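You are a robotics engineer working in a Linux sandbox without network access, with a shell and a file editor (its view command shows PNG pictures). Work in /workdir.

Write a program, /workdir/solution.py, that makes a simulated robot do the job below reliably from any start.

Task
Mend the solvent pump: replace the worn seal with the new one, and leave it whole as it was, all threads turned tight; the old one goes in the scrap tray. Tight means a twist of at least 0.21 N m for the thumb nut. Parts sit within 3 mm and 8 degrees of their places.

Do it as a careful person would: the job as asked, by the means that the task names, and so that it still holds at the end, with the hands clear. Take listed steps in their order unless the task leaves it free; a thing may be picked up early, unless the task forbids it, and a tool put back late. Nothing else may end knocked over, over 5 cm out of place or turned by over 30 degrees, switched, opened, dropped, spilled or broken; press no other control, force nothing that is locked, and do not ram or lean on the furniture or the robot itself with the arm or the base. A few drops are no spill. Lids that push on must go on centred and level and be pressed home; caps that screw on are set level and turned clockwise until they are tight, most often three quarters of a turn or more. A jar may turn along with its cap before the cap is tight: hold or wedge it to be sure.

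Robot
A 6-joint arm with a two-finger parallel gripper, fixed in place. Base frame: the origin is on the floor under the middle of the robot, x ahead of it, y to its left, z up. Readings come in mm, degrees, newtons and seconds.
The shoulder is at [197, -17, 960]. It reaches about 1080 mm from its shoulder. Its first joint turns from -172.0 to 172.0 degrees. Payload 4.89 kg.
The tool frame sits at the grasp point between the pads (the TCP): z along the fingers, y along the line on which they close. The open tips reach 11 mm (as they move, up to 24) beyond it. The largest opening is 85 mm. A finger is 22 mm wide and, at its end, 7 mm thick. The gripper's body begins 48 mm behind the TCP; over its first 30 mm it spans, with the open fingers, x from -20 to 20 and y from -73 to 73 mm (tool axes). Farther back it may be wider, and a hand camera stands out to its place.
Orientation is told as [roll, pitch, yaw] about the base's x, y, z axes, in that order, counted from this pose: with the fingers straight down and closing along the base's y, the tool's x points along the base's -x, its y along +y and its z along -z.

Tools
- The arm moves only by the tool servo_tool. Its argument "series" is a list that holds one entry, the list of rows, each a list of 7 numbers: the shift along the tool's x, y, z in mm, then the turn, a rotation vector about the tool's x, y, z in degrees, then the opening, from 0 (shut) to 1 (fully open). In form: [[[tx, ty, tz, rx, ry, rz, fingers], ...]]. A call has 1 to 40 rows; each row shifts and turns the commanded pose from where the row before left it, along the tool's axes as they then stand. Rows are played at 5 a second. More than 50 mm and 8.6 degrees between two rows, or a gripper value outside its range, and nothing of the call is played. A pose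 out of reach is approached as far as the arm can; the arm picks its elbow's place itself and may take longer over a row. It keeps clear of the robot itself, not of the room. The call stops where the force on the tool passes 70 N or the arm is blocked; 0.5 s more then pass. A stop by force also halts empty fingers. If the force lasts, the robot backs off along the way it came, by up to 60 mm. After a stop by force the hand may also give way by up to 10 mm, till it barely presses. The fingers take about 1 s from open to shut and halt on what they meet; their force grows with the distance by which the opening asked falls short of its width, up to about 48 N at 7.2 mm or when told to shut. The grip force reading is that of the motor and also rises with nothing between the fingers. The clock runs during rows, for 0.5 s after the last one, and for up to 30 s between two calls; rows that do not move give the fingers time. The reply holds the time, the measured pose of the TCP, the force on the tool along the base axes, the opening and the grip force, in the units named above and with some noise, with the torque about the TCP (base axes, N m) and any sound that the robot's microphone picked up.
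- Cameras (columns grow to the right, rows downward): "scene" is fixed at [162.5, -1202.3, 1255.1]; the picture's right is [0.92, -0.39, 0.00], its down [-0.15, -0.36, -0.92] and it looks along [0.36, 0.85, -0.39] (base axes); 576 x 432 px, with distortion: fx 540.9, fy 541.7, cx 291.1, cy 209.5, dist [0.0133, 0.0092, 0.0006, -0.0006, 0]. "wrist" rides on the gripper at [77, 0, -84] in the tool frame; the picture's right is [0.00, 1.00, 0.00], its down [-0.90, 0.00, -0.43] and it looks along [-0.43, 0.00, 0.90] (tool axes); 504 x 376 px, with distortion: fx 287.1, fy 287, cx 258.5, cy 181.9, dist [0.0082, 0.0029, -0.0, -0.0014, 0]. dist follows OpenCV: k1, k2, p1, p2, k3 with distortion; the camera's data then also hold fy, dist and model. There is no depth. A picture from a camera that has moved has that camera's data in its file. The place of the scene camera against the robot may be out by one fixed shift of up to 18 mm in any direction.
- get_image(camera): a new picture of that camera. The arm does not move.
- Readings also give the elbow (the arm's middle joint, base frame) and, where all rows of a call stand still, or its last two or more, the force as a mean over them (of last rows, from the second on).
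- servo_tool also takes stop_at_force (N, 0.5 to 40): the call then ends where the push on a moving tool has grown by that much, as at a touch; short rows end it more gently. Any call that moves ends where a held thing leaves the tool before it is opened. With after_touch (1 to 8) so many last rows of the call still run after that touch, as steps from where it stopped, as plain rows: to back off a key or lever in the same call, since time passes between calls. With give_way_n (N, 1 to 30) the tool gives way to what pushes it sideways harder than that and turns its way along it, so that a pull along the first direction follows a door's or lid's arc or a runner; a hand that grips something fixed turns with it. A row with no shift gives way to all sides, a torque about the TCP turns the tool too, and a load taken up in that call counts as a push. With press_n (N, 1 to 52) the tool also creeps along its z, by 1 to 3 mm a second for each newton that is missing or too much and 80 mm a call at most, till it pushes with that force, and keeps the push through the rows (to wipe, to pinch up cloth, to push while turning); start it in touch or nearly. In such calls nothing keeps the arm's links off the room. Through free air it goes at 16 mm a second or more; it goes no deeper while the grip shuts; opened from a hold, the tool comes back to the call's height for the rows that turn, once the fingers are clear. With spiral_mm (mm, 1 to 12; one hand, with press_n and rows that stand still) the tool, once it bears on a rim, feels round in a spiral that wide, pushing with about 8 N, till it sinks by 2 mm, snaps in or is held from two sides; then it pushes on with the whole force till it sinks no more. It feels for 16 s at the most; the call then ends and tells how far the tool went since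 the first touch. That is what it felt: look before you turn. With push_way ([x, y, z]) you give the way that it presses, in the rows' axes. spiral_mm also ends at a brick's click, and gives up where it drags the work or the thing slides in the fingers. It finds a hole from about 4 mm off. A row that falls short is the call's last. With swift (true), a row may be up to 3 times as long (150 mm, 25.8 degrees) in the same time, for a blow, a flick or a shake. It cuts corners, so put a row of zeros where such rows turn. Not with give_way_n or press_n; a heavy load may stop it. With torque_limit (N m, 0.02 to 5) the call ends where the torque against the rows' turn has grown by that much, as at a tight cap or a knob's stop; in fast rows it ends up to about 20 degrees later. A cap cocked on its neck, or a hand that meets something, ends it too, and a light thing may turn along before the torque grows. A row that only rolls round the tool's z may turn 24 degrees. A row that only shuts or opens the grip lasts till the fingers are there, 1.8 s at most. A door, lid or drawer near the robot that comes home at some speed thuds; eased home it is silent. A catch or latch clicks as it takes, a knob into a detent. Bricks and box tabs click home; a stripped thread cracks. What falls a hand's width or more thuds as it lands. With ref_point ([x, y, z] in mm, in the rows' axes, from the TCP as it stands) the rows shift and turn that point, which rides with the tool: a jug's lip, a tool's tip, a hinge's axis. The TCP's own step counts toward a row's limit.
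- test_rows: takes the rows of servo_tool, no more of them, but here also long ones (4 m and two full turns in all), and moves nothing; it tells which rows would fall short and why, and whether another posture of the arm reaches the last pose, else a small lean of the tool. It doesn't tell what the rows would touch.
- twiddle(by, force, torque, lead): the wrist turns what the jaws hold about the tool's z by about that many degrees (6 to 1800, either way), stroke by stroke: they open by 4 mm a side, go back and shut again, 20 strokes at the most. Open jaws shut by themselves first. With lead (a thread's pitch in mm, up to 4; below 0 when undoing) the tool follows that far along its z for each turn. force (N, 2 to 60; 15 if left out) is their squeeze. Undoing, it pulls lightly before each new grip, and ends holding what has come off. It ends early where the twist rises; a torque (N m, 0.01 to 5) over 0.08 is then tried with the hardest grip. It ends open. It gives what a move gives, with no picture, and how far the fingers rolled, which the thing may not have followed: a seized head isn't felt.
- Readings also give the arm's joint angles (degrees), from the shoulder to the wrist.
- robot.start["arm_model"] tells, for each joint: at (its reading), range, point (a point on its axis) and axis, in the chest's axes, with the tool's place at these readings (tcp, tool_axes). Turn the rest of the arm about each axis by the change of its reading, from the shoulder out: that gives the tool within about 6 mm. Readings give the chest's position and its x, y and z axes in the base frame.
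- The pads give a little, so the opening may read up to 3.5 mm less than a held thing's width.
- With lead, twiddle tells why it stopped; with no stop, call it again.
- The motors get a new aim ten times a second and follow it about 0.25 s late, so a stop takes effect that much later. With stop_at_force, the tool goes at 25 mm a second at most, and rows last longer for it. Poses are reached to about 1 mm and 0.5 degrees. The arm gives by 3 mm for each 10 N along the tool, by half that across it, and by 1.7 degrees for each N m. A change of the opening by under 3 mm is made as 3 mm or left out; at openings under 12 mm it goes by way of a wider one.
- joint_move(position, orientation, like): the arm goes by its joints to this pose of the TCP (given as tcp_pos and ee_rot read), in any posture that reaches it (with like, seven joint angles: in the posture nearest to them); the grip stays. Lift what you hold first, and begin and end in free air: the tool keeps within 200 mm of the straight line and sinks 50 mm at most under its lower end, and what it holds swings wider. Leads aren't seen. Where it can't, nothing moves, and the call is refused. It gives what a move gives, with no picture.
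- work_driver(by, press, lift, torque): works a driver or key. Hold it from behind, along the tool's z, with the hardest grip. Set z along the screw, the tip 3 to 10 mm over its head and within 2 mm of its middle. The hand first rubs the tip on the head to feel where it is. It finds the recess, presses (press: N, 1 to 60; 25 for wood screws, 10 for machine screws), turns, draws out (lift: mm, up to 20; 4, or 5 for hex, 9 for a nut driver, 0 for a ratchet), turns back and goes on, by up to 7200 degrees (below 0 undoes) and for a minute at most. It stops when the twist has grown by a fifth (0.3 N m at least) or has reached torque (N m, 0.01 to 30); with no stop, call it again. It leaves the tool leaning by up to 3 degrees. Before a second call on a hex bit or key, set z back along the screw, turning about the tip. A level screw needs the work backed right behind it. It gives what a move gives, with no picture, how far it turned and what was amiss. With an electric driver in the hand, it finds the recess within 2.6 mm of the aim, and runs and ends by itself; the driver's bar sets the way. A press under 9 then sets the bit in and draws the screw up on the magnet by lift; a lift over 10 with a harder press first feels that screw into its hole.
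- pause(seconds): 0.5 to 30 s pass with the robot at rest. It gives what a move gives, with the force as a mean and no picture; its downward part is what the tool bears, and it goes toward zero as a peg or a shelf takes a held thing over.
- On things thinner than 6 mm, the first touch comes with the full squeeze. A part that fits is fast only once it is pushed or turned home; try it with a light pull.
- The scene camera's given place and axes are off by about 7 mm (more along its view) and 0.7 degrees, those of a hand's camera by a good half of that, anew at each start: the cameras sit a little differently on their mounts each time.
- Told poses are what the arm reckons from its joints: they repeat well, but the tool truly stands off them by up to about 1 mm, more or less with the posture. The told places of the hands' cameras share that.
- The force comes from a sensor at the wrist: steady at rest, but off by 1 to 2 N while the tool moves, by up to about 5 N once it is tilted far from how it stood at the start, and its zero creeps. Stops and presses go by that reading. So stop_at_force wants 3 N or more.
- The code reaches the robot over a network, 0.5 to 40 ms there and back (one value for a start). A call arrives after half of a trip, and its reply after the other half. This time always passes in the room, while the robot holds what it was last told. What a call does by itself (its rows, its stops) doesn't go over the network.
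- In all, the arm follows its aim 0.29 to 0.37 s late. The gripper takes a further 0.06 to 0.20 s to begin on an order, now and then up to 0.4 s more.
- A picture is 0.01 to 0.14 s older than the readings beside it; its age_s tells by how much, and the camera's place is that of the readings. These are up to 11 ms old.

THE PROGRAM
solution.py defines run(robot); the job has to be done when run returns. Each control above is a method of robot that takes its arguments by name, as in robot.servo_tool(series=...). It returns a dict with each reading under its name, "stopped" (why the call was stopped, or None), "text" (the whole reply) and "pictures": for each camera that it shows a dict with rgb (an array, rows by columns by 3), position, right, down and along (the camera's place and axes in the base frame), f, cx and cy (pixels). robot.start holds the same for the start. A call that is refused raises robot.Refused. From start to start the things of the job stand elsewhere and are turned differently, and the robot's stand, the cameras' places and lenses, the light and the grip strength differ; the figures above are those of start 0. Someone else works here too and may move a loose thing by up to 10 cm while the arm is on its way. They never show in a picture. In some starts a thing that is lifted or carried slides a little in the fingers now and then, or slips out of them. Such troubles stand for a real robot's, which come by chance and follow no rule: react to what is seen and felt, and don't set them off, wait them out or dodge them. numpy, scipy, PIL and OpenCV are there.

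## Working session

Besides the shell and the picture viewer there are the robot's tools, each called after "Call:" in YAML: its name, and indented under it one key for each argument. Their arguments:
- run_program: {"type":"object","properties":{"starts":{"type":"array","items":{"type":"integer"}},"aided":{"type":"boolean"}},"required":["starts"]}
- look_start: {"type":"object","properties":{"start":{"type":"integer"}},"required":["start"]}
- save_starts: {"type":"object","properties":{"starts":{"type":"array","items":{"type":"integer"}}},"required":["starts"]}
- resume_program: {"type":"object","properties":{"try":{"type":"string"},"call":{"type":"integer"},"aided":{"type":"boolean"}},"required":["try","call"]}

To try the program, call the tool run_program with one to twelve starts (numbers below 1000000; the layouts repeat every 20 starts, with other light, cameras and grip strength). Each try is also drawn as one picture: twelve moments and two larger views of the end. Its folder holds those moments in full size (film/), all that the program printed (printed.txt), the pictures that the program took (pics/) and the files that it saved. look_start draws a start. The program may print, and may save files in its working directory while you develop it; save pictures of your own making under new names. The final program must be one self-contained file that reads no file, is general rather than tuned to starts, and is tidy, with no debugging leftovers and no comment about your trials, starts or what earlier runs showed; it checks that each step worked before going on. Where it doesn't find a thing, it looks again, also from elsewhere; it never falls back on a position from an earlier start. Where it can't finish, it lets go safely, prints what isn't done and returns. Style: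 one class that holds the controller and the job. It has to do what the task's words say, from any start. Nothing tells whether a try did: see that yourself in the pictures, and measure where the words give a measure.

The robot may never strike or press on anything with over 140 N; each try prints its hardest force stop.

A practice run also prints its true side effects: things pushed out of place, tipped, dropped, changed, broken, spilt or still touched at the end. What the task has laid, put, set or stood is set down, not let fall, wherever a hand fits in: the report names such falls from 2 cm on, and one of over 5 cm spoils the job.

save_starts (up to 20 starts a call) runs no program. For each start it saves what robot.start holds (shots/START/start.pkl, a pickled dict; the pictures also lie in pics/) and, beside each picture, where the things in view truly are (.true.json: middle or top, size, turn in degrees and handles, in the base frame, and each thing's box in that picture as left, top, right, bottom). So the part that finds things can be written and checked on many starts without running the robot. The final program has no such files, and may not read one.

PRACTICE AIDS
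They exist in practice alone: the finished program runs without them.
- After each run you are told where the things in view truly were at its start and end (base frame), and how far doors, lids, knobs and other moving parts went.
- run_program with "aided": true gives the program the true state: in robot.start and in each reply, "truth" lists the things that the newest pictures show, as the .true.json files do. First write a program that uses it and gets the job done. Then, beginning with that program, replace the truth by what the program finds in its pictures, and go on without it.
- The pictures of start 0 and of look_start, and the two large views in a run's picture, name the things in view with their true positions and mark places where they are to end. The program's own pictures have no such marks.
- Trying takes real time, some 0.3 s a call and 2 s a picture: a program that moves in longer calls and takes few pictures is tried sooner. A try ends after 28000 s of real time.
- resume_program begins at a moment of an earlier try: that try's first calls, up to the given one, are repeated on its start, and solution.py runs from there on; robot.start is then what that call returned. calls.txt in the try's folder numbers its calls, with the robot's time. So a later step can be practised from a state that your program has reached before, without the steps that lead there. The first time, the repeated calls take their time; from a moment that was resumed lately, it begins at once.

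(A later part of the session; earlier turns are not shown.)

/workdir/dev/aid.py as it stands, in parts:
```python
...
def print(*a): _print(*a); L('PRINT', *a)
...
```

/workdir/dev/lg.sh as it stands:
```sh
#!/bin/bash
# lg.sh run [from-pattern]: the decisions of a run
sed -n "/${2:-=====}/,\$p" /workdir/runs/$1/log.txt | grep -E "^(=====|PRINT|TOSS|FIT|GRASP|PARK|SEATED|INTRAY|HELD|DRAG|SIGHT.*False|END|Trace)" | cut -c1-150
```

Call:
run_program:
  starts: [420,421,423,425,426,428,432,433,435,436,437,439]
  aided: true

```text
start 420: the program ran to its end; ended at 1770 s after 735 calls; force stops 0; side effects: none; picture: runs/025_start420/film.png
truly, at the start (base frame, mm): new seal middle [492.0, -202.0, 746.0], turned -154.0 degrees; pump head middle [515.0, -400.0, 831.0], turned -90.0 degrees; clamp bar middle [515.0, -400.0, 846.0], turned -90.0 degrees; thumb nut middle [515.0, -353.0, 860.0], turned -90.0 degrees; thumb nut middle [515.0, -447.0, 860.0], turned -90.0 degrees; scrap top [624.0, -678.0, 744.0], turned -101.0 degrees
truly, at the end (base frame, mm): pump head middle [516.0, -400.0, 831.0], turned 21.0 degrees; clamp bar middle [515.0, -400.0, 846.0], turned 90.0 degrees; thumb nut middle [515.0, -353.0, 860.0], turned 50.0 degrees; thumb nut middle [515.0, -447.0, 860.0], turned 16.0 degrees; worn seal middle [629.0, -725.0, 750.0], turned 91.0 degrees; scrap top [628.0, -724.0, 744.0], turned -87.0 degrees; pump leaflet middle [776.0, -372.0, 873.0], turned -94.0 degrees
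Setback: let go for practice.
Setback: the fingers did not close on the clamp bar.
Setback: the clamp bar lay too near something to be taken.
Setback: the fingers did not close on the clamp bar.
Setback: the fingers met something on their way to the clamp bar.
Setback: let go for practice.
Setback: let go for practice.
Setback: let go for practice.
Setback: let go for practice.
Setback: let go for practice.
The pump is mended.

start 421: the program ran to its end; ended at 999 s after 464 calls; force stops 0; side effects: none; picture: runs/025_start421/film.png
truly, at the start (base frame, mm): new seal middle [614.0, -218.0, 746.0], turned 68.0 degrees; pump head middle [515.0, -350.0, 831.0], turned -90.0 degrees; clamp bar middle [515.0, -350.0, 846.0], turned -90.0 degrees; thumb nut middle [515.0, -303.0, 860.0], turned -90.0 degrees; thumb nut middle [515.0, -397.0, 860.0], turned -90.0 degrees; scrap top [593.0, -647.0, 744.0], turned -94.0 degrees; pump leaflet middle [788.0, -312.0, 873.0], turned -99.0 degrees
truly, at the end (base frame, mm): pump head middle [515.0, -350.0, 831.0], turned -90.0 degrees; clamp bar middle [515.0, -350.0, 846.0], turned 90.0 degrees; thumb nut middle [515.0, -303.0, 860.0], turned 43.0 degrees; thumb nut middle [515.0, -397.0, 860.0], turned 15.0 degrees; worn seal middle [590.0, -620.0, 750.0], turned 2.0 degrees; scrap top [593.0, -647.0, 744.0], turned -94.0 degrees; pump leaflet middle [788.0, -312.0, 873.0], turned -98.0 degrees
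Setback: let go for practice.
Setback: let go for practice.
Setback: let go for practice.
Setback: let go for practice.
Setback: let go for practice.
Setback: let go for practice.
The pump is mended.

start 423: the program ran to its end; ended at 642 s after 273 calls; force stops 0; side effects: none; picture: runs/025_start423/film.png
truly, at the start (base frame, mm): new seal middle [204.0, 779.0, 746.0], turned 86.0 degrees; pump head middle [187.0, 682.0, 831.0], turned -45.0 degrees; clamp bar middle [187.0, 682.0, 846.0], turned -45.0 degrees; thumb nut middle [154.0, 716.0, 860.0], turned -45.0 degrees; thumb nut middle [220.0, 649.0, 860.0], turned -45.0 degrees; scrap top [374.0, 507.0, 744.0], turned -67.0 degrees; steel tray middle [562.0, 336.0, 752.0], turned -45.0 degrees; muslin middle [673.0, 507.0, 766.0], its own corners [[651.0, 459.0, 741.0], [753.0, 429.0, 741.0], [658.0, 580.0, 772.0], [604.0, 617.0, 741.0]], 17% lying open; scrap tray middle [374.0, 507.0, 752.0], turned -67.0 degrees
truly, at the end (base frame, mm): pump head middle [187.0, 682.0, 831.0], turned -44.0 degrees; clamp bar middle [187.0, 682.0, 846.0], turned -45.0 degrees; thumb nut middle [154.0, 716.0, 860.0], turned 64.0 degrees; thumb nut middle [220.0, 649.0, 860.0], turned 48.0 degrees; worn seal middle [372.0, 507.0, 750.0], turned -135.0 degrees; scrap top [374.0, 507.0, 744.0], turned -67.0 degrees; pump leaflet middle [472.0, 903.0, 873.0], turned -64.0 degrees
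The pump is mended.

start 425: the program ran to its end; ended at 1375 s after 497 calls; force stops 0; side effects: none; picture: runs/025_start425/film.png
truly, at the start (base frame, mm): new seal middle [671.0, -41.0, 746.0], turned -129.0 degrees; pump head middle [465.0, -350.0, 831.0], turned -90.0 degrees; clamp bar middle [465.0, -350.0, 846.0], turned -90.0 degrees; thumb nut middle [465.0, -303.0, 860.0], turned -90.0 degrees; thumb nut middle [465.0, -397.0, 860.0], turned -90.0 degrees; scrap top [585.0, -592.0, 744.0], turned -110.0 degrees; scrap tray middle [585.0, -592.0, 752.0], turned -110.0 degrees
truly, at the end (base frame, mm): pump head middle [465.0, -350.0, 831.0], turned 52.0 degrees; clamp bar middle [465.0, -350.0, 846.0], turned -90.0 degrees; thumb nut middle [465.0, -303.0, 860.0], turned 73.0 degrees; thumb nut middle [465.0, -397.0, 860.0], turned 8.0 degrees; worn seal middle [586.0, -593.0, 750.0], turned 0.0 degrees; scrap top [585.0, -592.0, 744.0], turned -110.0 degrees
Setback: let go for practice.
Setback: let go for practice.
Setback: let go for practice.
Setback: let go for practice.
The pump is mended.

start 426: the program ran to its end; ended at 1336 s after 573 calls; force stops 0; side effects: none; picture: runs/025_start426/film.png
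truly, at the start (base frame, mm): new seal middle [615.0, -161.0, 746.0], turned 149.0 degrees; pump head middle [515.0, -300.0, 831.0], turned -90.0 degrees; clamp bar middle [515.0, -300.0, 846.0], turned -90.0 degrees; thumb nut middle [515.0, -253.0, 860.0], turned -90.0 degrees; thumb nut middle [515.0, -347.0, 860.0], turned -90.0 degrees; scrap top [573.0, -487.0, 744.0], turned -81.0 degrees; scrap tray middle [573.0, -487.0, 752.0], turned -81.0 degrees; pump leaflet middle [794.0, -267.0, 873.0], turned -88.0 degrees
truly, at the end (base frame, mm): pump head middle [515.0, -300.0, 831.0], turned -90.0 degrees; clamp bar middle [515.0, -299.0, 846.0], turned -89.0 degrees; thumb nut middle [515.0, -253.0, 860.0], turned 77.0 degrees; thumb nut middle [515.0, -347.0, 860.0], turned 28.0 degrees; worn seal middle [565.0, -492.0, 750.0], turned 0.0 degrees; scrap top [564.0, -491.0, 744.0], turned -75.0 degrees; pump leaflet middle [794.0, -267.0, 873.0], turned -88.0 degrees; scrap tray middle [564.0, -491.0, 752.0], turned -75.0 degrees
Setback: let go for practice.
Setback: let go for practice.
Setback: the fingers met something on their way to the right thumb nut.
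Setback: the fingers met something on their way to the right thumb nut.
Setback: the fingers met something on their way to the right thumb nut.
Setback: the fingers met something on their way to the right thumb nut.
Setback: the fingers met something on their way to the right thumb nut.
Setback: let go for practice.
Setback: let go for practice.
The pump is mended.

start 428: the program ran to its end; ended at 1778 s after 822 calls; force stops 0; side effects: pm nut1 on the floor; picture: runs/025_start428/film.png
truly, at the start (base frame, mm): new seal middle [686.0, -66.0, 746.0], turned -109.0 degrees; pump head middle [565.0, -350.0, 831.0], turned -90.0 degrees; clamp bar middle [565.0, -350.0, 846.0], turned -90.0 degrees; thumb nut middle [565.0, -303.0, 860.0], turned -90.0 degrees; thumb nut middle [565.0, -397.0, 860.0], turned -90.0 degrees; scrap top [622.0, -590.0, 744.0], turned -123.0 degrees
truly, at the end (base frame, mm): pump head middle [565.0, -350.0, 831.0], turned -90.0 degrees; clamp bar middle [565.0, -350.0, 846.0], turned -90.0 degrees; thumb nut middle [685.0, -261.0, 747.0], turned 74.0 degrees; worn seal middle [620.0, -590.0, 750.0], turned 0.0 degrees; scrap top [622.0, -590.0, 744.0], turned -123.0 degrees; scrap tray middle [622.0, -590.0, 752.0], turned -123.0 degrees; steel tray middle [585.0, -860.0, 752.0], turned -90.0 degrees; muslin middle [784.0, -818.0, 766.0], its own corners [[735.0, -835.0, 741.0], [786.0, -929.0, 741.0], [826.0, -756.0, 772.0], [813.0, -690.0, 741.0]], 17% lying open
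Setback: let go for practice.
Setback: let go for practice.
Setback: let go for practice.
Setback: let go for practice.
Setback: the clamp bar slipped out of the fingers.
Setback: let go for practice.
Setback: let go for practice.
Setback: the right thumb nut is nowhere to be seen.
Setback: the right thumb nut is nowhere to be seen.
Setback: the right thumb nut is nowhere to be seen.
Setback: the right thumb nut is nowhere to be seen.
Setback: the right thumb nut is nowhere to be seen.
Setback: the right thumb nut is nowhere to be seen.
Setback: the right thumb nut is nowhere to be seen.
Setback: the right thumb nut is nowhere to be seen.
Not done: put on the right thumb nut; put on the left thumb nut; tighten the right thumb nut; tighten the left thumb nut.

start 432: the program ran to its end; ended at 1415 s after 619 calls; force stops 0; side effects: none; picture: runs/025_start432/film.png
truly, at the start (base frame, mm): new seal middle [602.0, -286.0, 746.0], turned -74.0 degrees; pump head middle [565.0, -450.0, 831.0], turned -90.0 degrees; clamp bar middle [565.0, -450.0, 846.0], turned -90.0 degrees; thumb nut middle [565.0, -403.0, 860.0], turned -90.0 degrees; thumb nut middle [565.0, -497.0, 860.0], turned -90.0 degrees; scrap top [623.0, -594.0, 744.0], turned -121.0 degrees
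truly, at the end (base frame, mm): pump head middle [564.0, -450.0, 831.0], turned -90.0 degrees; clamp bar middle [565.0, -451.0, 846.0], turned 90.0 degrees; thumb nut middle [565.0, -403.0, 860.0], turned -177.0 degrees; thumb nut middle [565.0, -497.0, 860.0], turned 16.0 degrees; worn seal middle [621.0, -596.0, 750.0], turned -25.0 degrees; scrap top [622.0, -595.0, 744.0], turned -121.0 degrees; scrap tray middle [622.0, -595.0, 752.0], turned -121.0 degrees; pump leaflet middle [924.0, -508.0, 873.0], turned -103.0 degrees
Setback: let go for practice.
Setback: let go for practice.
Setback: the clamp bar slipped out of the fingers.
Setback: let go for practice.
Setback: let go for practice.
Setback: the right thumb nut slipped out of the fingers.
Setback: let go for practice.
The pump is mended.

start 433: the program ran to its end; ended at 600 s after 279 calls; force stops 0; side effects: none; picture: runs/025_start433/film.png
truly, at the start (base frame, mm): new seal middle [780.0, -220.0, 746.0], turned 68.0 degrees; pump head middle [615.0, -350.0, 831.0], turned -90.0 degrees; clamp bar middle [615.0, -350.0, 846.0], turned -90.0 degrees; thumb nut middle [615.0, -303.0, 860.0], turned -90.0 degrees; thumb nut middle [615.0, -397.0, 860.0], turned -90.0 degrees; scrap top [649.0, -544.0, 744.0], turned -130.0 degrees
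truly, at the end (base frame, mm): new seal middle [780.0, -220.0, 746.0], turned 68.0 degrees; pump head middle [615.0, -350.0, 831.0], turned -90.0 degrees; clamp bar middle [615.0, -350.0, 846.0], turned -90.0 degrees; thumb nut middle [615.0, -303.0, 860.0], turned -90.0 degrees; thumb nut middle [615.0, -397.0, 863.0], turned 165.0 degrees; scrap top [649.0, -544.0, 744.0], turned -130.0 degrees; scrap tray middle [649.0, -544.0, 752.0], turned -130.0 degrees; pump leaflet middle [958.0, -432.0, 873.0], turned -75.0 degrees
Setback: the right thumb nut slipped out of the fingers.
Setback: the right thumb nut slipped out of the fingers.
Setback: the right thumb nut sticks on the pump.
Setback: the right thumb nut sticks on the pump.
Setback: the right thumb nut sticks on the pump.
Setback: the right thumb nut slipped out of the fingers.
Setback: the right thumb nut sticks on the pump.
Setback: the right thumb nut sticks on the pump.
Setback: the right thumb nut slipped out of the fingers.
Setback: the right thumb nut slipped out of the fingers.
Not done: take off the right thumb nut; take off the left thumb nut; take off the clamp bar; take off the pump head; put the worn seal in the scrap tray; put on the new seal; put on the pump head; put on the clamp bar; put on the right thumb nut; put on the left thumb nut; tighten the right thumb nut; tighten the left thumb nut.

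start 435: the program ran to its end; ended at 1585 s after 556 calls; force stops 0; side effects: none; picture: runs/025_start435/film.png
truly, at the start (base frame, mm): new seal middle [619.0, -129.0, 746.0], turned -29.0 degrees; pump head middle [465.0, -250.0, 831.0], turned -90.0 degrees; clamp bar middle [465.0, -250.0, 846.0], turned -90.0 degrees; thumb nut middle [465.0, -203.0, 860.0], turned -90.0 degrees; thumb nut middle [465.0, -297.0, 860.0], turned -90.0 degrees; scrap top [550.0, -403.0, 744.0], turned -94.0 degrees
truly, at the end (base frame, mm): pump head middle [465.0, -250.0, 831.0], turned -107.0 degrees; clamp bar middle [465.0, -249.0, 846.0], turned -90.0 degrees; thumb nut middle [465.0, -203.0, 860.0], turned -33.0 degrees; thumb nut middle [465.0, -297.0, 860.0], turned 34.0 degrees; worn seal middle [539.0, -458.0, 750.0], turned -16.0 degrees; scrap top [533.0, -476.0, 744.0], turned -111.0 degrees; pump leaflet middle [778.0, -265.0, 873.0], turned -95.0 degrees; scrap tray middle [533.0, -476.0, 752.0], turned -111.0 degrees
Setback: let go for practice.
Setback: let go for practice.
Setback: let go for practice.
Setback: let go for practice.
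Setback: let go for practice.
Setback: let go for practice.
The pump is mended.

start 436: the program ran to its end; ended at 1648 s after 650 calls; force stops 0; side effects: none; picture: runs/025_start436/film.png
truly, at the start (base frame, mm): new seal middle [642.0, -126.0, 746.0], turned 100.0 degrees; pump head middle [615.0, -300.0, 831.0], turned -90.0 degrees; clamp bar middle [615.0, -300.0, 846.0], turned -90.0 degrees; thumb nut middle [615.0, -253.0, 860.0], turned -90.0 degrees; thumb nut middle [615.0, -347.0, 860.0], turned -90.0 degrees; scrap top [763.0, -549.0, 744.0], turned -123.0 degrees
truly, at the end (base frame, mm): pump head middle [615.0, -300.0, 831.0], turned 122.0 degrees; clamp bar middle [615.0, -300.0, 846.0], turned -90.0 degrees; thumb nut middle [615.0, -253.0, 860.0], turned 133.0 degrees; thumb nut middle [615.0, -347.0, 860.0], turned 10.0 degrees; worn seal middle [763.0, -548.0, 750.0], turned -38.0 degrees; scrap top [763.0, -549.0, 744.0], turned -123.0 degrees
Setback: let go for practice.
Setback: the left thumb nut slipped out of the fingers.
Setback: let go for practice.
Setback: let go for practice.
Setback: let go for practice.
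Setback: let go for practice.
Setback: let go for practice.
The pump is mended.

start 437: the program ran to its end; ended at 1489 s after 636 calls; force stops 0; side effects: none; picture: runs/025_start437/film.png
truly, at the start (base frame, mm): new seal middle [546.0, -257.0, 746.0], turned 13.0 degrees; pump head middle [465.0, -400.0, 831.0], turned -90.0 degrees; clamp bar middle [465.0, -400.0, 846.0], turned -90.0 degrees; thumb nut middle [465.0, -353.0, 860.0], turned -90.0 degrees; thumb nut middle [465.0, -447.0, 860.0], turned -90.0 degrees; scrap top [600.0, -609.0, 744.0], turned -93.0 degrees
truly, at the end (base frame, mm): pump head middle [464.0, -400.0, 831.0], turned -61.0 degrees; clamp bar middle [465.0, -400.0, 846.0], turned 91.0 degrees; thumb nut middle [465.0, -353.0, 860.0], turned 151.0 degrees; thumb nut middle [465.0, -447.0, 860.0], turned 69.0 degrees; worn seal middle [599.0, -609.0, 750.0], turned 8.0 degrees; scrap top [600.0, -609.0, 744.0], turned -93.0 degrees; pump leaflet middle [803.0, -414.0, 873.0], turned -96.0 degrees; scrap tray middle [600.0, -609.0, 752.0], turned -93.0 degrees
Setback: let go for practice.
Setback: the right thumb nut lay too near something to be taken.
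Setback: let go for practice.
Setback: let go for practice.
Setback: let go for practice.
Setback: let go for practice.
Setback: let go for practice.
Setback: the fingers did not close on the clamp bar.
The pump is mended.

start 439: the program ran to its end; ended at 1037 s after 439 calls; force stops 0; side effects: none; picture: runs/025_start439/film.png
truly, at the start (base frame, mm): new seal middle [762.0, -43.0, 746.0], turned 63.0 degrees; pump head middle [515.0, -350.0, 831.0], turned -90.0 degrees; clamp bar middle [515.0, -350.0, 846.0], turned -90.0 degrees; thumb nut middle [515.0, -303.0, 860.0], turned -90.0 degrees; thumb nut middle [515.0, -397.0, 860.0], turned -90.0 degrees; scrap top [582.0, -535.0, 744.0], turned -86.0 degrees
truly, at the end (base frame, mm): pump head middle [515.0, -350.0, 831.0], turned -44.0 degrees; clamp bar middle [514.0, -350.0, 846.0], turned 90.0 degrees; thumb nut middle [515.0, -303.0, 860.0], turned 52.0 degrees; thumb nut middle [515.0, -397.0, 860.0], turned 47.0 degrees; worn seal middle [571.0, -588.0, 750.0], turned 0.0 degrees; scrap top [571.0, -589.0, 744.0], turned -92.0 degrees; scrap tray middle [571.0, -589.0, 752.0], turned -92.0 degrees
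Setback: let go for practice.
Setback: the pump head slipped out of the fingers.
Setback: let go for practice.
Setback: let go for practice.
The pump is mended.
```

```bash
cd /workdir; sed -n "/===== take_off right/,\$p" runs/025_start433/log.txt | head -44 | cut -c1-230; grep PUMP runs/025_start433/log.txt
```

```text
===== take_off right thumb nut
#21 servo 5  t 35.7 [654.2, -350.5, 1079.6] [-0.2, -0.2, 0.1] j6 -41.8 F [-0.2, 0.2, -0.4] Tz -0.01 gap 85.1 0.0 
#22 PIC new_seal[780, -220, 746]y68t0 pump_head[615, -350, 831]y-90t0 clamp_bar[615, -350, 846]y-90t0 thumb_nut[615, -303, 860]y-90t0 thumb_nut[615, -397, 860]y-90t0 scrap_tray[649, -544, 752]y-130t0
#23 servo 5  t 37.5 [614.3, -398.0, 934.8] [-0.2, -0.2, 0.1] j6 -47.1 F [0.0, 0.0, 0.3] Tz 0.01 gap 42.6 0.0 
#24 servo 2  t 38.6 [614.6, -397.8, 908.3] [-0.2, -0.2, 0.1] j6 -47.1 F [-0.1, 0.2, 0.4] Tz 0.02 gap 42.6 0.1 
#25 servo 7 {'stop_at_force': 6} t 40.7 [615.1, -398.2, 879.5] [-0.2, -0.2, 0.1] j6 -47.1 F [-0.1, 0.2, 0.2] Tz 0.02 gap 42.6 0.1 
#26 servo 13  t 44.0 [615.1, -398.1, 879.4] [0.2, 0.3, 146.7] j6 166.4 F [-0.4, 0.9, 0.0] Tz 0.02 gap 39.5 0.0 
#27 servo 18  t 48.7 [615.3, -397.6, 880.5] [0.1, 0.1, 118.8] j6 -165.8 F [-0.2, 0.5, -11.5] Tz -0.02 gap 28.1 20.3 
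#28 servo 1  t 49.6 [615.3, -397.6, 880.5] [0.0, 0.1, 118.8] j6 -165.7 F [-1.5, 0.9, -4.4] Tz -0.01 gap 28.1 20.5 
#29 servo 18  t 54.7 [615.1, -398.4, 881.0] [0.3, 0.1, 147.0] j6 166.1 F [0.0, 0.0, -0.7] Tz -0.01 gap 39.9 0.2 
#30 servo 18  t 59.6 [615.3, -397.9, 882.0] [-0.1, 0.3, 119.1] j6 -166.0 F [0.9, 0.0, -11.1] Tz 0.01 gap 28.1 20.8 
#31 servo 1  t 60.5 [615.2, -397.9, 882.0] [-0.1, 0.4, 119.0] j6 -166.0 F [2.4, 1.4, -3.9] Tz 0.0 gap 28.1 20.4 
#32 servo 18  t 65.8 [614.8, -397.9, 882.2] [0.2, 0.0, 147.2] j6 165.8 F [0.1, 0.4, -0.4] Tz -0.01 gap 39.9 0.0 
#33 servo 18  t 70.5 [614.6, -397.4, 883.4] [0.0, 0.2, 118.9] j6 -165.9 F [-0.1, -0.5, -11.5] Tz -0.01 gap 27.7 17.7 
#34 servo 1  t 71.4 [614.6, -397.4, 883.4] [-0.1, 0.2, 118.9] j6 -165.8 F [-1.0, 0.6, -4.5] Tz 0.0 gap 27.7 17.6 
#35 servo 18  t 76.5 [614.6, -397.6, 883.7] [0.4, 0.2, 147.3] j6 165.9 F [0.3, 0.1, -0.3] Tz 0.01 gap 39.9 0.1 
#36 servo 18  t 81.2 [614.9, -397.6, 886.8] [-0.1, 0.3, 119.2] j6 -166.1 F [-0.5, 0.4, -9.2] Tz -0.04 gap 27.4 16.8 
#37 servo 1  t 82.8 [614.9, -397.6, 886.9] [-0.1, 0.3, 119.2] j6 -166.1 F [-0.58, 0.65, -9.46] Tz -0.01 gap 27.4 20.3 
PARK right thumb nut [110.0, -90.0, 0.0] 120 0
#38 servo 6 {'stop_at_force': 20} t 84.9 [614.7, -397.8, 905.4] [0.1, 0.5, 119.2] j6 -166.1 F [0.3, -0.1, -0.7] Tz -0.03 gap 12.5 0.0 stopped in row 5: the held thing left the tool; the commanded pose is now the measured one
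PRINT Setback: the right thumb nut slipped out of the fingers.
#39 servo 2  t 86.0 [614.6, -397.5, 935.7] [-0.2, 0.1, 119.2] j6 -166.2 F [-0.1, -0.1, -0.7] Tz -0.02 gap 21.7 0.0 
#40 servo 16  t 89.9 [654.4, -351.0, 1081.4] [-0.1, -0.2, -0.2] j6 -41.6 F [-0.3, 0.3, -0.9] Tz -0.01 gap 84.7 0.1 
#41 PIC new_seal[780, -220, 746]y68t0 pump_head[615, -350, 831]y-90t0 clamp_bar[615, -350, 846]y-90t0 thumb_nut[615, -303, 860]y-90t0 thumb_nut[615, -397, 863]y164t0 scrap_tray[649, -544, 752]y-130t0
#42 servo 6  t 91.9 [584.3, -397.5, 936.0] [0.0, -0.2, -0.2] j6 -48.8 F [-0.1, -0.2, 0.0] Tz 0.03 gap 84.7 0.0 
#43 PIC new_seal[780, -220, 746]y68t0 pump_head[615, -350, 831]y-90t0 clamp_bar[615, -350, 846]y-90t0 thumb_nut[615, -303, 860]y-90t0 thumb_nut[615, -397, 863]y164t0 scrap_tray[649, -544, 752]y-130t0
#44 servo 13  t 95.3 [614.4, -367.6, 935.9] [0.0, -0.1, -90.2] j6 45.0 F [-0.1, -0.3, -0.2] Tz -0.02 gap 84.7 0.0 
#45 PIC new_seal[780, -220, 746]y68t0 pump_head[615, -350, 831]y-90t0 clamp_bar[615, -350, 846]y-90t0 thumb_nut[615, -303, 860]y-90t0 thumb_nut[615, -397, 863]y164t0 scrap_tray[649, -544, 752]y-130t0
SEATED right thumb nut False
#46 pause  {'seconds': 2} t 98.0 [614.3, -367.7, 935.9] [0.0, -0.1, -90.1] j6 45.0 F [0.0, -0.3, -0.12] Tz -0.01 gap 84.7 0.1 
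#47 servo 10  t 100.7 [677.7, -377.1, 1006.0] [0.2, 0.1, -161.6] j6 119.6 F [0.1, -0.2, -0.1] Tz -0.03 gap 84.7 0.1 
#48 PIC new_seal[780, -220, 746]y68t0 pump_head[615, -350, 831]y-90t0 clamp_bar[615, -350, 846]y-90t0 thumb_nut[615, -303, 860]y-90t0 thumb_nut[615, -397, 863]y164t0 scrap_tray[649, -544, 752]y-130t0
#49 servo 16  t 104.6 [569.4, -349.4, 1006.2] [-0.1, -0.1, -46.6] j6 -0.3 F [0.7, 0.1, -0.2] Tz -0.01 gap 84.7 0.1 
#50 PIC new_seal[780, -220, 746]y68t0 pump_head[615, -350, 831]y-90t0 clamp_bar[615, -350, 846]y-90t0 thumb_nut[615, -303, 860]y-90t0 thumb_nut[615, -397, 863]y164t0 scrap_tray[649, -544, 752]y-130t0
#51 servo 16  t 108.6 [590.8, -459.3, 1005.9] [0.2, -0.2, 68.2] j6 -120.1 F [0.3, 0.3, -0.5] Tz 0.01 gap 84.7 0.0 
#52 PIC new_seal[780, -220, 746]y68t0 pump_head[615, -350, 831]y-90t0 clamp_bar[615, -350, 846]y-90t0 thumb_nut[615, -303, 860]y-90t0 thumb_nut[615, -397, 863]y164t0 scrap_tray[649, -544, 752]y-130t0
FIT right thumb nut reach 220 ('f', [0.5, -47.8, 114.7], 'tilt', 3, 'match', 0.98) true tilt 0 err 0.9
#53 servo 3  t 114.9 [595.5, -446.1, 950.7] [0.2, -0.1, 68.1] j6 -119.0 F [0.0, 0.1, 0.1] Tz 0.01 gap 84.7 0.1 
#54 PIC new_seal[780, -220, 746]y68t0 pump_head[615, -350, 831]y-90t0 clamp_bar[615, -350, 846]y-90t0 thumb_nut[615, -303, 860]y-90t0 thumb_nut[615, -397, 863]y164t0 scrap_tray[649, -544, 752]y-130t0
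#55 servo 16  t 118.8 [579.3, -359.2, 951.0] [0.0, 0.0, -46.6] j6 -0.3 F [-0.1, -0.2, -0.2] Tz -0.01 gap 84.7 0.1 
#56 PIC new_seal[780, -220, 746]y68t0 pump_head[615, -350, 831]y-90t0 clamp_bar[615, -350, 846]y-90t0 thumb_nut[615, -303, 860]y-90t0 thumb_nut[615, -397, 863]y164t0 scrap_tray[649, -544, 752]y-130t0
#57 servo 16  t 122.8 [664.6, -380.5, 950.9] [-0.1, 0.0, -161.9] j6 118.9 F [-0.1, 0.6, -0.4] Tz -0.01 gap 84.7 0.0 
#58 PIC new_seal[780, -220, 746]y68t0 pump_head[615, -350, 831]y-90t0 clamp_bar[615, -350, 846]y-90t0 thumb_nut[615, -303, 860]y-90t0 thumb_nut[615, -397, 863]y164t0 scrap_tray[649, -544, 752]y-130t0
FIT right thumb nut reach 40 ('f', [0.1, -47.3, 115.4], 'tilt', 1, 'match', 0.92) true tilt 0 err 0.8
PUMP [614.7, -350.4, 740.0] -0.26 [-1.02  4.66  3.18  0.17 -0.09 -0.11]
PUMP [614.7, -350.4, 740.5] -0.27 [-1.02  4.87  2.72  0.17 -0.09 -0.11]
```

```bash
cd /workdir; python - <<'E'
import glob,re
# z at end of each undo stroke relative to the start of that stroke
rows=[]
for d in sorted(glob.glob('runs/0[12]*/log.txt')):
    if d[5:8] not in ('017','018','019','020','021','023','025'): continue
    L=open(d).read().splitlines(); on=False; seq=[]; prev=None
    for l in L:
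        if l.startswith('====='): 
            if seq: rows.append((d[5:17],seq))
            on='take_off' in l and 'nut' in l; seq=[]
        g=re.match(r'#\d+ servo (\d+) .*? t [\d.]+ \[(.*?)\].* F \[(.*?)\] Tz (\S+) gap (\S+) (\S+)',l)
        if on and g:
            z=float(g[2].split(',')[2]); fz=float(g[3].split(',')[2])
            if g[1]=='18' and 'stop' not in l and float(g[5])<30 and prev is not None: seq.append((round(z-prev,1),fz,float(g[6])))
            prev=z
import numpy as np
from collections import Counter
print(Counter(len(s) for _,s in rows))
held=np.array([x for _,s in rows if len(s)==7 for x in s[:6]]); free=np.array([s[6] for _,s in rows if len(s)==7])
print('held dz',np.percentile(held[:,0],[0,1,50,99,100]),'Fz',np.percentile(held[:,1],[0,1,50,99,100]))
print('free dz',np.percentile(free[:,0],[0,1,50,99,100]),'Fz',np.percentile(free[:,1],[0,1,50,99,100]))
for r,s in rows:
    if len(s)!=7: print(r,s)
E
```

```text
Counter({7: 153, 8: 6, 4: 1})
held dz [0.5   0.7   1.1   1.683 2.5  ] Fz [-15.1 -14.4 -11.   -7.4  -6.4]
free dz [3.7   3.904 5.2   5.948 6.   ] Fz [-2.9   -2.696 -0.9    0.048  0.1  ]
017_start107 [(1.0, -15.6, 26.8), (1.1, -10.4, 34.4), (1.0, -10.8, 34.3), (1.0, -8.8, 34.6), (0.9, -13.2, 34.6), (0.7, -12.3, 34.9), (5.1, -1.3, 34.4), (0.3, -0.4, 26.0)]
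019_start207 [(1.3, -8.7, 41.0), (0.8, -11.8, 41.3), (1.1, -12.5, 41.2), (0.8, -8.5, 41.0), (1.4, -8.6, 41.8), (0.8, -7.6, 41.4), (5.2, -0.2, 41.3), (-0.4, -0.2, 40.1)]
020_start149 [(1.2, -7.5, 23.1), (1.0, -8.4, 22.8), (0.8, -11.6, 21.6), (1.1, -13.4, 19.0), (0.9, -10.8, 18.8), (1.1, -10.9, 21.9), (4.8, -0.7, 23.0), (-108.2, -0.7, 22.7)]
020_start152 [(0.9, -12.1, 25.5), (1.0, -13.3, 21.9), (1.1, -12.2, 20.9), (1.2, -7.8, 26.6), (0.8, -10.9, 26.3), (1.0, -11.9, 26.3), (5.3, -0.7, 26.3), (-108.6, -0.2, 26.1)]
020_start158 [(1.0, -8.3, 32.9), (1.3, -10.3, 29.1), (1.1, -8.6, 29.1), (0.9, -9.6, 23.0), (1.0, -11.8, 23.2), (0.8, -8.8, 22.7), (5.1, 0.2, 27.5), (-108.8, -0.4, 27.4)]
025_start433 [(1.1, -11.5, 20.3), (1.0, -11.1, 20.8), (1.2, -11.5, 17.7), (3.1, -9.2, 16.8)]
025_start435 [(1.0, -11.1, 33.9), (1.1, -12.5, 29.4), (1.1, -11.3, 29.8), (1.0, -12.4, 29.7), (1.0, -12.5, 28.9), (1.0, -14.2, 32.6), (6.0, -0.3, 32.8), (-100.9, 0.1, 33.4)]
```

```bash
cd /workdir; dev/lg.sh 025_start426 | grep -B8 -A6 "fingers met" | grep -v "reach 220\|SEATED" | cut -c1-140; echo; dev/lg.sh 025_start420 | sed -n '/take_off clamp/,/take_off pump/p' | grep -v "reach 220\|SEATED"; echo;  dev/lg.sh 025_start428 | sed -n '/put_on right/,$p' | head -14
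```

```text
GRASP right thumb nut off [-10.0, -0.0, 20.8] yaw -98 lean -45 w 27.4 cost 139.0 room 14.2
PARK right thumb nut [60.0, 240.0, 0.0] 330 35
TOSS right thumb nut [123.3, -39.2, 104.4]
PRINT Setback: let go for practice.
FIT right thumb nut reach 40 ('R', [113.7, -167.7, 0.0], 'tilt', 0, 'match', 0.92) true tilt 0 err 1.2
GRASP right thumb nut off [0.0, 0.0, 17.0] yaw -80 lean 0 w 27.4 cost 2.7 room 10.9
PRINT Setback: the fingers met something on their way to the right thumb nut.
FIT right thumb nut reach 40 ('R', [113.4, -167.7, 0.0], 'tilt', 0, 'match', 0.89) true tilt 0 err 0.9
GRASP right thumb nut off [0.0, 0.0, 17.0] yaw 102 lean 0 w 27.4 cost 3.4 room 10.8
PRINT Setback: the fingers met something on their way to the right thumb nut.
FIT right thumb nut reach 40 ('R', [113.6, -167.6, 0.0], 'tilt', 0, 'match', 0.92) true tilt 0 err 1.1
GRASP right thumb nut off [-0.0, 0.0, 17.0] yaw 300 lean 0 w 27.4 cost 2.0 room 5.5
PRINT Setback: the fingers met something on their way to the right thumb nut.
FIT right thumb nut reach 40 ('R', [113.4, -167.8, -0.0], 'tilt', 0, 'match', 0.96) true tilt 0 err 0.9
GRASP right thumb nut off [0.0, 0.0, 17.0] yaw 83 lean 0 w 27.4 cost 2.8 room 7.3
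PRINT Setback: the fingers met something on their way to the right thumb nut.
FIT right thumb nut reach 40 ('R', [113.7, -167.7, 0.0], 'tilt', 0, 'match', 0.89) true tilt 0 err 1.2
GRASP right thumb nut off [0.0, -0.0, 17.0] yaw -102 lean 0 w 27.4 cost 3.4 room 5.4
PRINT Setback: the fingers met something on their way to the right thumb nut.
FIT right thumb nut reach 40 ('R', [113.6, -167.7, 0.0], 'tilt', 0, 'match', 0.92) true tilt 0 err 1.1
GRASP right thumb nut off [5.0, -0.0, 17.0] yaw 11 lean 0 w 27.4 cost 5.4 room 5.4
PARK right thumb nut [140.0, -80.0, 0.0] 0 0
===== take_off left thumb nut

===== take_off clamp bar
PARK clamp bar [70.0, 250.0, 0.0] 690 0
TOSS clamp bar [63.7, 47.1, 121.1]
PRINT Setback: let go for practice.
FIT clamp bar reach 40 ('f', [67.8, 51.0, 48.0], 'tilt', 92, 'match', 0.97) true tilt 87 err 1.4
GRASP clamp bar off [-40.0, -0.0, 20.0] yaw -97 lean 0 w 12.0 cost 132.3 room 7.7
PRINT Setback: the fingers did not close on the clamp bar.
FIT clamp bar reach 40 ('f', [68.0, 51.1, 48.1], 'tilt', 93, 'match', 0.93) true tilt 87 err 1.5
GRASP clamp bar off [-25.0, -0.0, 20.0] yaw -97 lean 0 w 12.0 cost 124.6 room 1.5
DRAG clamp bar [68.0, 51.1, 48.1]
PRINT Setback: the clamp bar lay too near something to be taken.
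FIT clamp bar reach 40 ('f', [68.0, 50.9, 47.9], 'tilt', 93, 'match', 0.94) true tilt 87 err 1.2
GRASP clamp bar off [40.0, 0.0, 20.0] yaw -277 lean 0 w 12.0 cost 138.6 room 7.6
PRINT Setback: the fingers did not close on the clamp bar.
FIT clamp bar reach 40 ('f', [66.4, 51.4, 47.8], 'tilt', 92, 'match', 0.94) true tilt 88 err 1.4
GRASP clamp bar off [0.0, 0.0, 20.0] yaw -95 lean 0 w 12.0 cost 91.5 room -0.9
PRINT Setback: the fingers met something on their way to the clamp bar.
FIT clamp bar reach 40 ('f', [66.3, 51.6, 47.6], 'tilt', 92, 'match', 0.93) true tilt 88 err 1.3
GRASP clamp bar off [25.0, 0.0, 20.0] yaw -95 lean 35 w 12.0 cost 132.1 room 6.2
PARK clamp bar [70.0, 280.0, 0.0] 540 0
TOSS clamp bar [50.9, 185.4, 70.0]
PRINT Setback: let go for practice.
FIT clamp bar reach 40 ('R', [60.7, 201.1, 0.0], 'tilt', 0, 'match', 0.99) true tilt 0 err 0.6
GRASP clamp bar off [-0.0, -0.0, 20.0] yaw -129 lean 0 w 28.0 cost 0.0 room 15.9
PARK clamp bar [90.0, 260.0, 0.0] 570 0
TOSS clamp bar [78.0, 236.1, 56.5]
PRINT Setback: let go for practice.
FIT clamp bar reach 40 ('R', [67.1, 201.3, 0.0], 'tilt', 0, 'match', 0.95) true tilt 0 err 0.6
GRASP clamp bar off [-0.0, -0.0, 20.0] yaw -130 lean 0 w 28.0 cost 0.0 room 16.3
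PARK clamp bar [90.0, 260.0, 0.0] 570 0
===== take_off pump head

===== put_on right thumb nut
GRASP right thumb nut off [-0.0, -0.0, 17.0] yaw -6 lean 0 w 27.4 cost 0.3 room 13.6
TOSS right thumb nut [0.4, -46.8, 174.6]
PRINT Setback: let go for practice.
SEATED right thumb nut False
FIT right thumb nut reach 220 ('R', [95.2, -121.4, 15.0], 'tilt', 180, 'match', 0.78) true tilt 180 err 1.2
FIT right thumb nut reach 40 ('R', [95.7, -121.2, 15.0], 'tilt', 180, 'match', 0.66) true tilt 180 err 0.7
GRASP right thumb nut off [-10.0, -0.0, 20.8] yaw -114 lean -45 w 27.4 cost 139.5 room 21.6
PARK right thumb nut [100.0, 190.0, 0.0] 600 35
SEATED right thumb nut False
FIT right thumb nut reach 220 ('R', [106.8, 201.4, 13.7], 'tilt', 90, 'match', 0.78) true tilt 90 err 0.8
FIT right thumb nut reach 40 ('R', [107.0, 201.5, 13.7], 'tilt', 90, 'match', 0.85) true tilt 90 err 0.5
GRASP right thumb nut off [-0.0, 0.0, 17.0] yaw -120 lean -30 w 27.4 cost 54.5 room 37.5
PARK right thumb nut [100.0, 190.0, 0.0] 600 35
```

```bash
cd /workdir; grep -B7 -m2 "PRINT Setback: the fingers met" runs/025_start426/log.txt | cut -c1-250 | tail -8; echo; grep -B4 -m2 "PRINT Setback: the fingers did not" runs/025_start420/log.txt | cut -c1-200; echo; dev/lg.sh 025_start428 | sed -n '/put_on right/,$p' | sed -n 14,24p; grep -A6 "TOSS right" runs/025_start428/log.txt | tail -7 | cut -c1-250; grep -B3 "TOSS right" runs/025_start428/log.txt | tail -4 | cut -c1-250
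```

```text
FIT right thumb nut reach 40 ('R', [113.4, -167.7, 0.0], 'tilt', 0, 'match', 0.89) true tilt 0 err 0.9
GRASP right thumb nut off [0.0, 0.0, 17.0] yaw 102 lean 0 w 27.4 cost 3.4 room 10.8
#136 servo 4  t 323.4 [651.4, -461.3, 935.1] [0.1, -0.1, -164.7] j6 116.6 F [-0.2, -0.3, -0.2] Tz -0.03 gap 41.6 0.1 
#137 servo 35  t 331.1 [628.7, -466.9, 935.0] [-0.1, 0.2, 102.1] j6 -151.9 F [0.5, -0.2, 0.4] Tz -0.01 gap 41.6 0.1 
#138 servo 4  t 332.6 [628.4, -467.2, 817.0] [0.0, 0.2, 102.0] j6 -151.9 F [0.0, 0.0, 0.4] Tz 0.01 gap 41.6 0.1 
#139 servo 2 {'stop_at_force': 6} t 334.4 [628.6, -467.6, 793.8] [-0.1, 0.2, 102.0] j6 -151.9 F [0.2, -0.1, 0.6] Tz 0.0 gap 41.6 0.0 
#140 servo 7 {'stop_at_force': 6} t 335.7 [628.5, -467.6, 787.1] [0.0, 0.2, 102.0] j6 -151.9 F [0.6, -0.4, 0.9] Tz 0.01 gap 41.6 0.0 stopped in row 4: the force on the tool changed by as much as was asked; the commanded pose now lies on the ro
PRINT Setback: the fingers met something on their way to the right thumb nut.

#120 servo 4  t 286.4 [581.2, -308.2, 855.4] [0.2, 0.1, -96.6] j6 53.1 F [0.3, 0.0, 0.7] Tz 0.02 gap 27.2 0.0 
#121 servo 2 {'stop_at_force': 6} t 288.2 [581.2, -308.3, 833.2] [0.2, 0.1, -96.5] j6 53.0 F [-0.4, -0.3, 0.5] Tz 0.01 gap 27.2 0.2 
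#122 servo 6 {'stop_at_force': 6} t 290.1 [581.5, -308.7, 809.1] [0.2, 0.1, -96.5] j6 53.0 F [0.0, 0.1, 1.3] Tz 0.02 gap 27.2 0.1 
#123 servo 1  t 291.3 [581.5, -308.7, 809.1] [0.2, 0.1, -96.5] j6 53.0 F [0.02, 0.07, 1.23] Tz 0.01 gap 4.0 0.1 
PRINT Setback: the fingers did not close on the clamp bar.
--
#180 servo 4  t 396.7 [581.7, -309.0, 855.4] [-0.3, 0.0, 83.2] j6 -126.6 F [0.7, 0.6, 0.8] Tz 0.01 gap 27.9 0.1 
#181 servo 2 {'stop_at_force': 6} t 398.5 [581.6, -308.5, 832.1] [-0.3, 0.0, 83.2] j6 -126.6 F [-0.4, -0.2, 0.5] Tz 0.01 gap 27.9 0.0 
#182 servo 6 {'stop_at_force': 6} t 400.4 [581.8, -308.6, 808.0] [-0.3, 0.0, 83.2] j6 -126.6 F [1.1, 0.5, 0.2] Tz 0.02 gap 27.9 0.0 
#183 servo 1  t 401.6 [581.8, -308.6, 808.0] [-0.3, 0.0, 83.2] j6 -126.6 F [0.91, 0.74, 0.34] Tz 0.01 gap 4.0 0.2 
PRINT Setback: the fingers did not close on the clamp bar.

PARK right thumb nut [100.0, 190.0, 0.0] 600 35
TOSS right thumb nut [97.8, 186.0, 59.9]
PRINT Setback: let go for practice.
SEATED right thumb nut False
FIT right thumb nut reach 220 None true tilt 90 err None
FIT right thumb nut reach 220 None true tilt 90 err None
FIT right thumb nut reach 220 None true tilt 90 err None
FIT right thumb nut reach 220 None true tilt 90 err None
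FIT right thumb nut reach 220 None true tilt 90 err None
FIT right thumb nut reach 220 None true tilt 90 err None
PRINT Setback: the right thumb nut is nowhere to be seen.
TOSS right thumb nut [97.8, 186.0, 59.9]
PRINT Setback: let go for practice.
#448 servo 5  t 967.8 [662.7, -165.1, 934.9] [0.1, -0.1, -120.4] j6 92.7 F [0.5, -1.2, -0.6] Tz 0.02 gap 35.7 0.1  heard: thud, thud, thud, thud
#449 servo 17  t 971.9 [534.8, -398.0, 934.8] [0.0, 0.0, 0.0] j6 -52.4 F [0.6, -0.9, -0.4] Tz 0.02 gap 85.3 0.1 
#450 PIC new_seal[565, -350, 806]y-58t0 pump_head[565, -350, 831]y-90t0 clamp_bar[565, -350, 846]y-90t0 thumb_nut[685, -261, 747]y74t0 thumb_nut[858, -695, 14]y-133t90 worn_seal[620, -590, 750]y0t0 scrap_tray[622, -590, 752]y-123t0
#451 servo 13  t 975.3 [565.7, -367.2, 935.2] [-0.1, 0.0, -90.2] j6 41.8 F [0.3, -1.2, -0.3] Tz 0.03 gap 85.3 0.1 
#452 PIC new_seal[565, -350, 806]y-58t0 pump_head[565, -350, 831]y-90t0 clamp_bar[565, -350, 846]y-90t0 thumb_nut[685, -261, 747]y74t0 thumb_nut[751, -811, 14]y47t90 worn_seal[620, -590, 750]y0t0 scrap_tray[622, -590, 752]y-123t0
PARK right thumb nut [100.0, 190.0, 0.0] 600 35
CARRY right thumb nut to [97, 185, 60] [14, 22, 29, 37, 38, 38, 38, 38]
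#447 servo 7  t 966.1 [663.3, -165.3, 799.8] [0.0, 7.5, -120.3] j6 89.6 F [0.6, -1.1, -0.4] Tz 0.04 gap 35.7 0.2 
TOSS right thumb nut [97.8, 186.0, 59.9]
```

```bash
cd /workdir; ls; wc -l dev/src.py
```

```text
dev
pics
runs
shots
solution.py
start0
1313 dev/src.py
```

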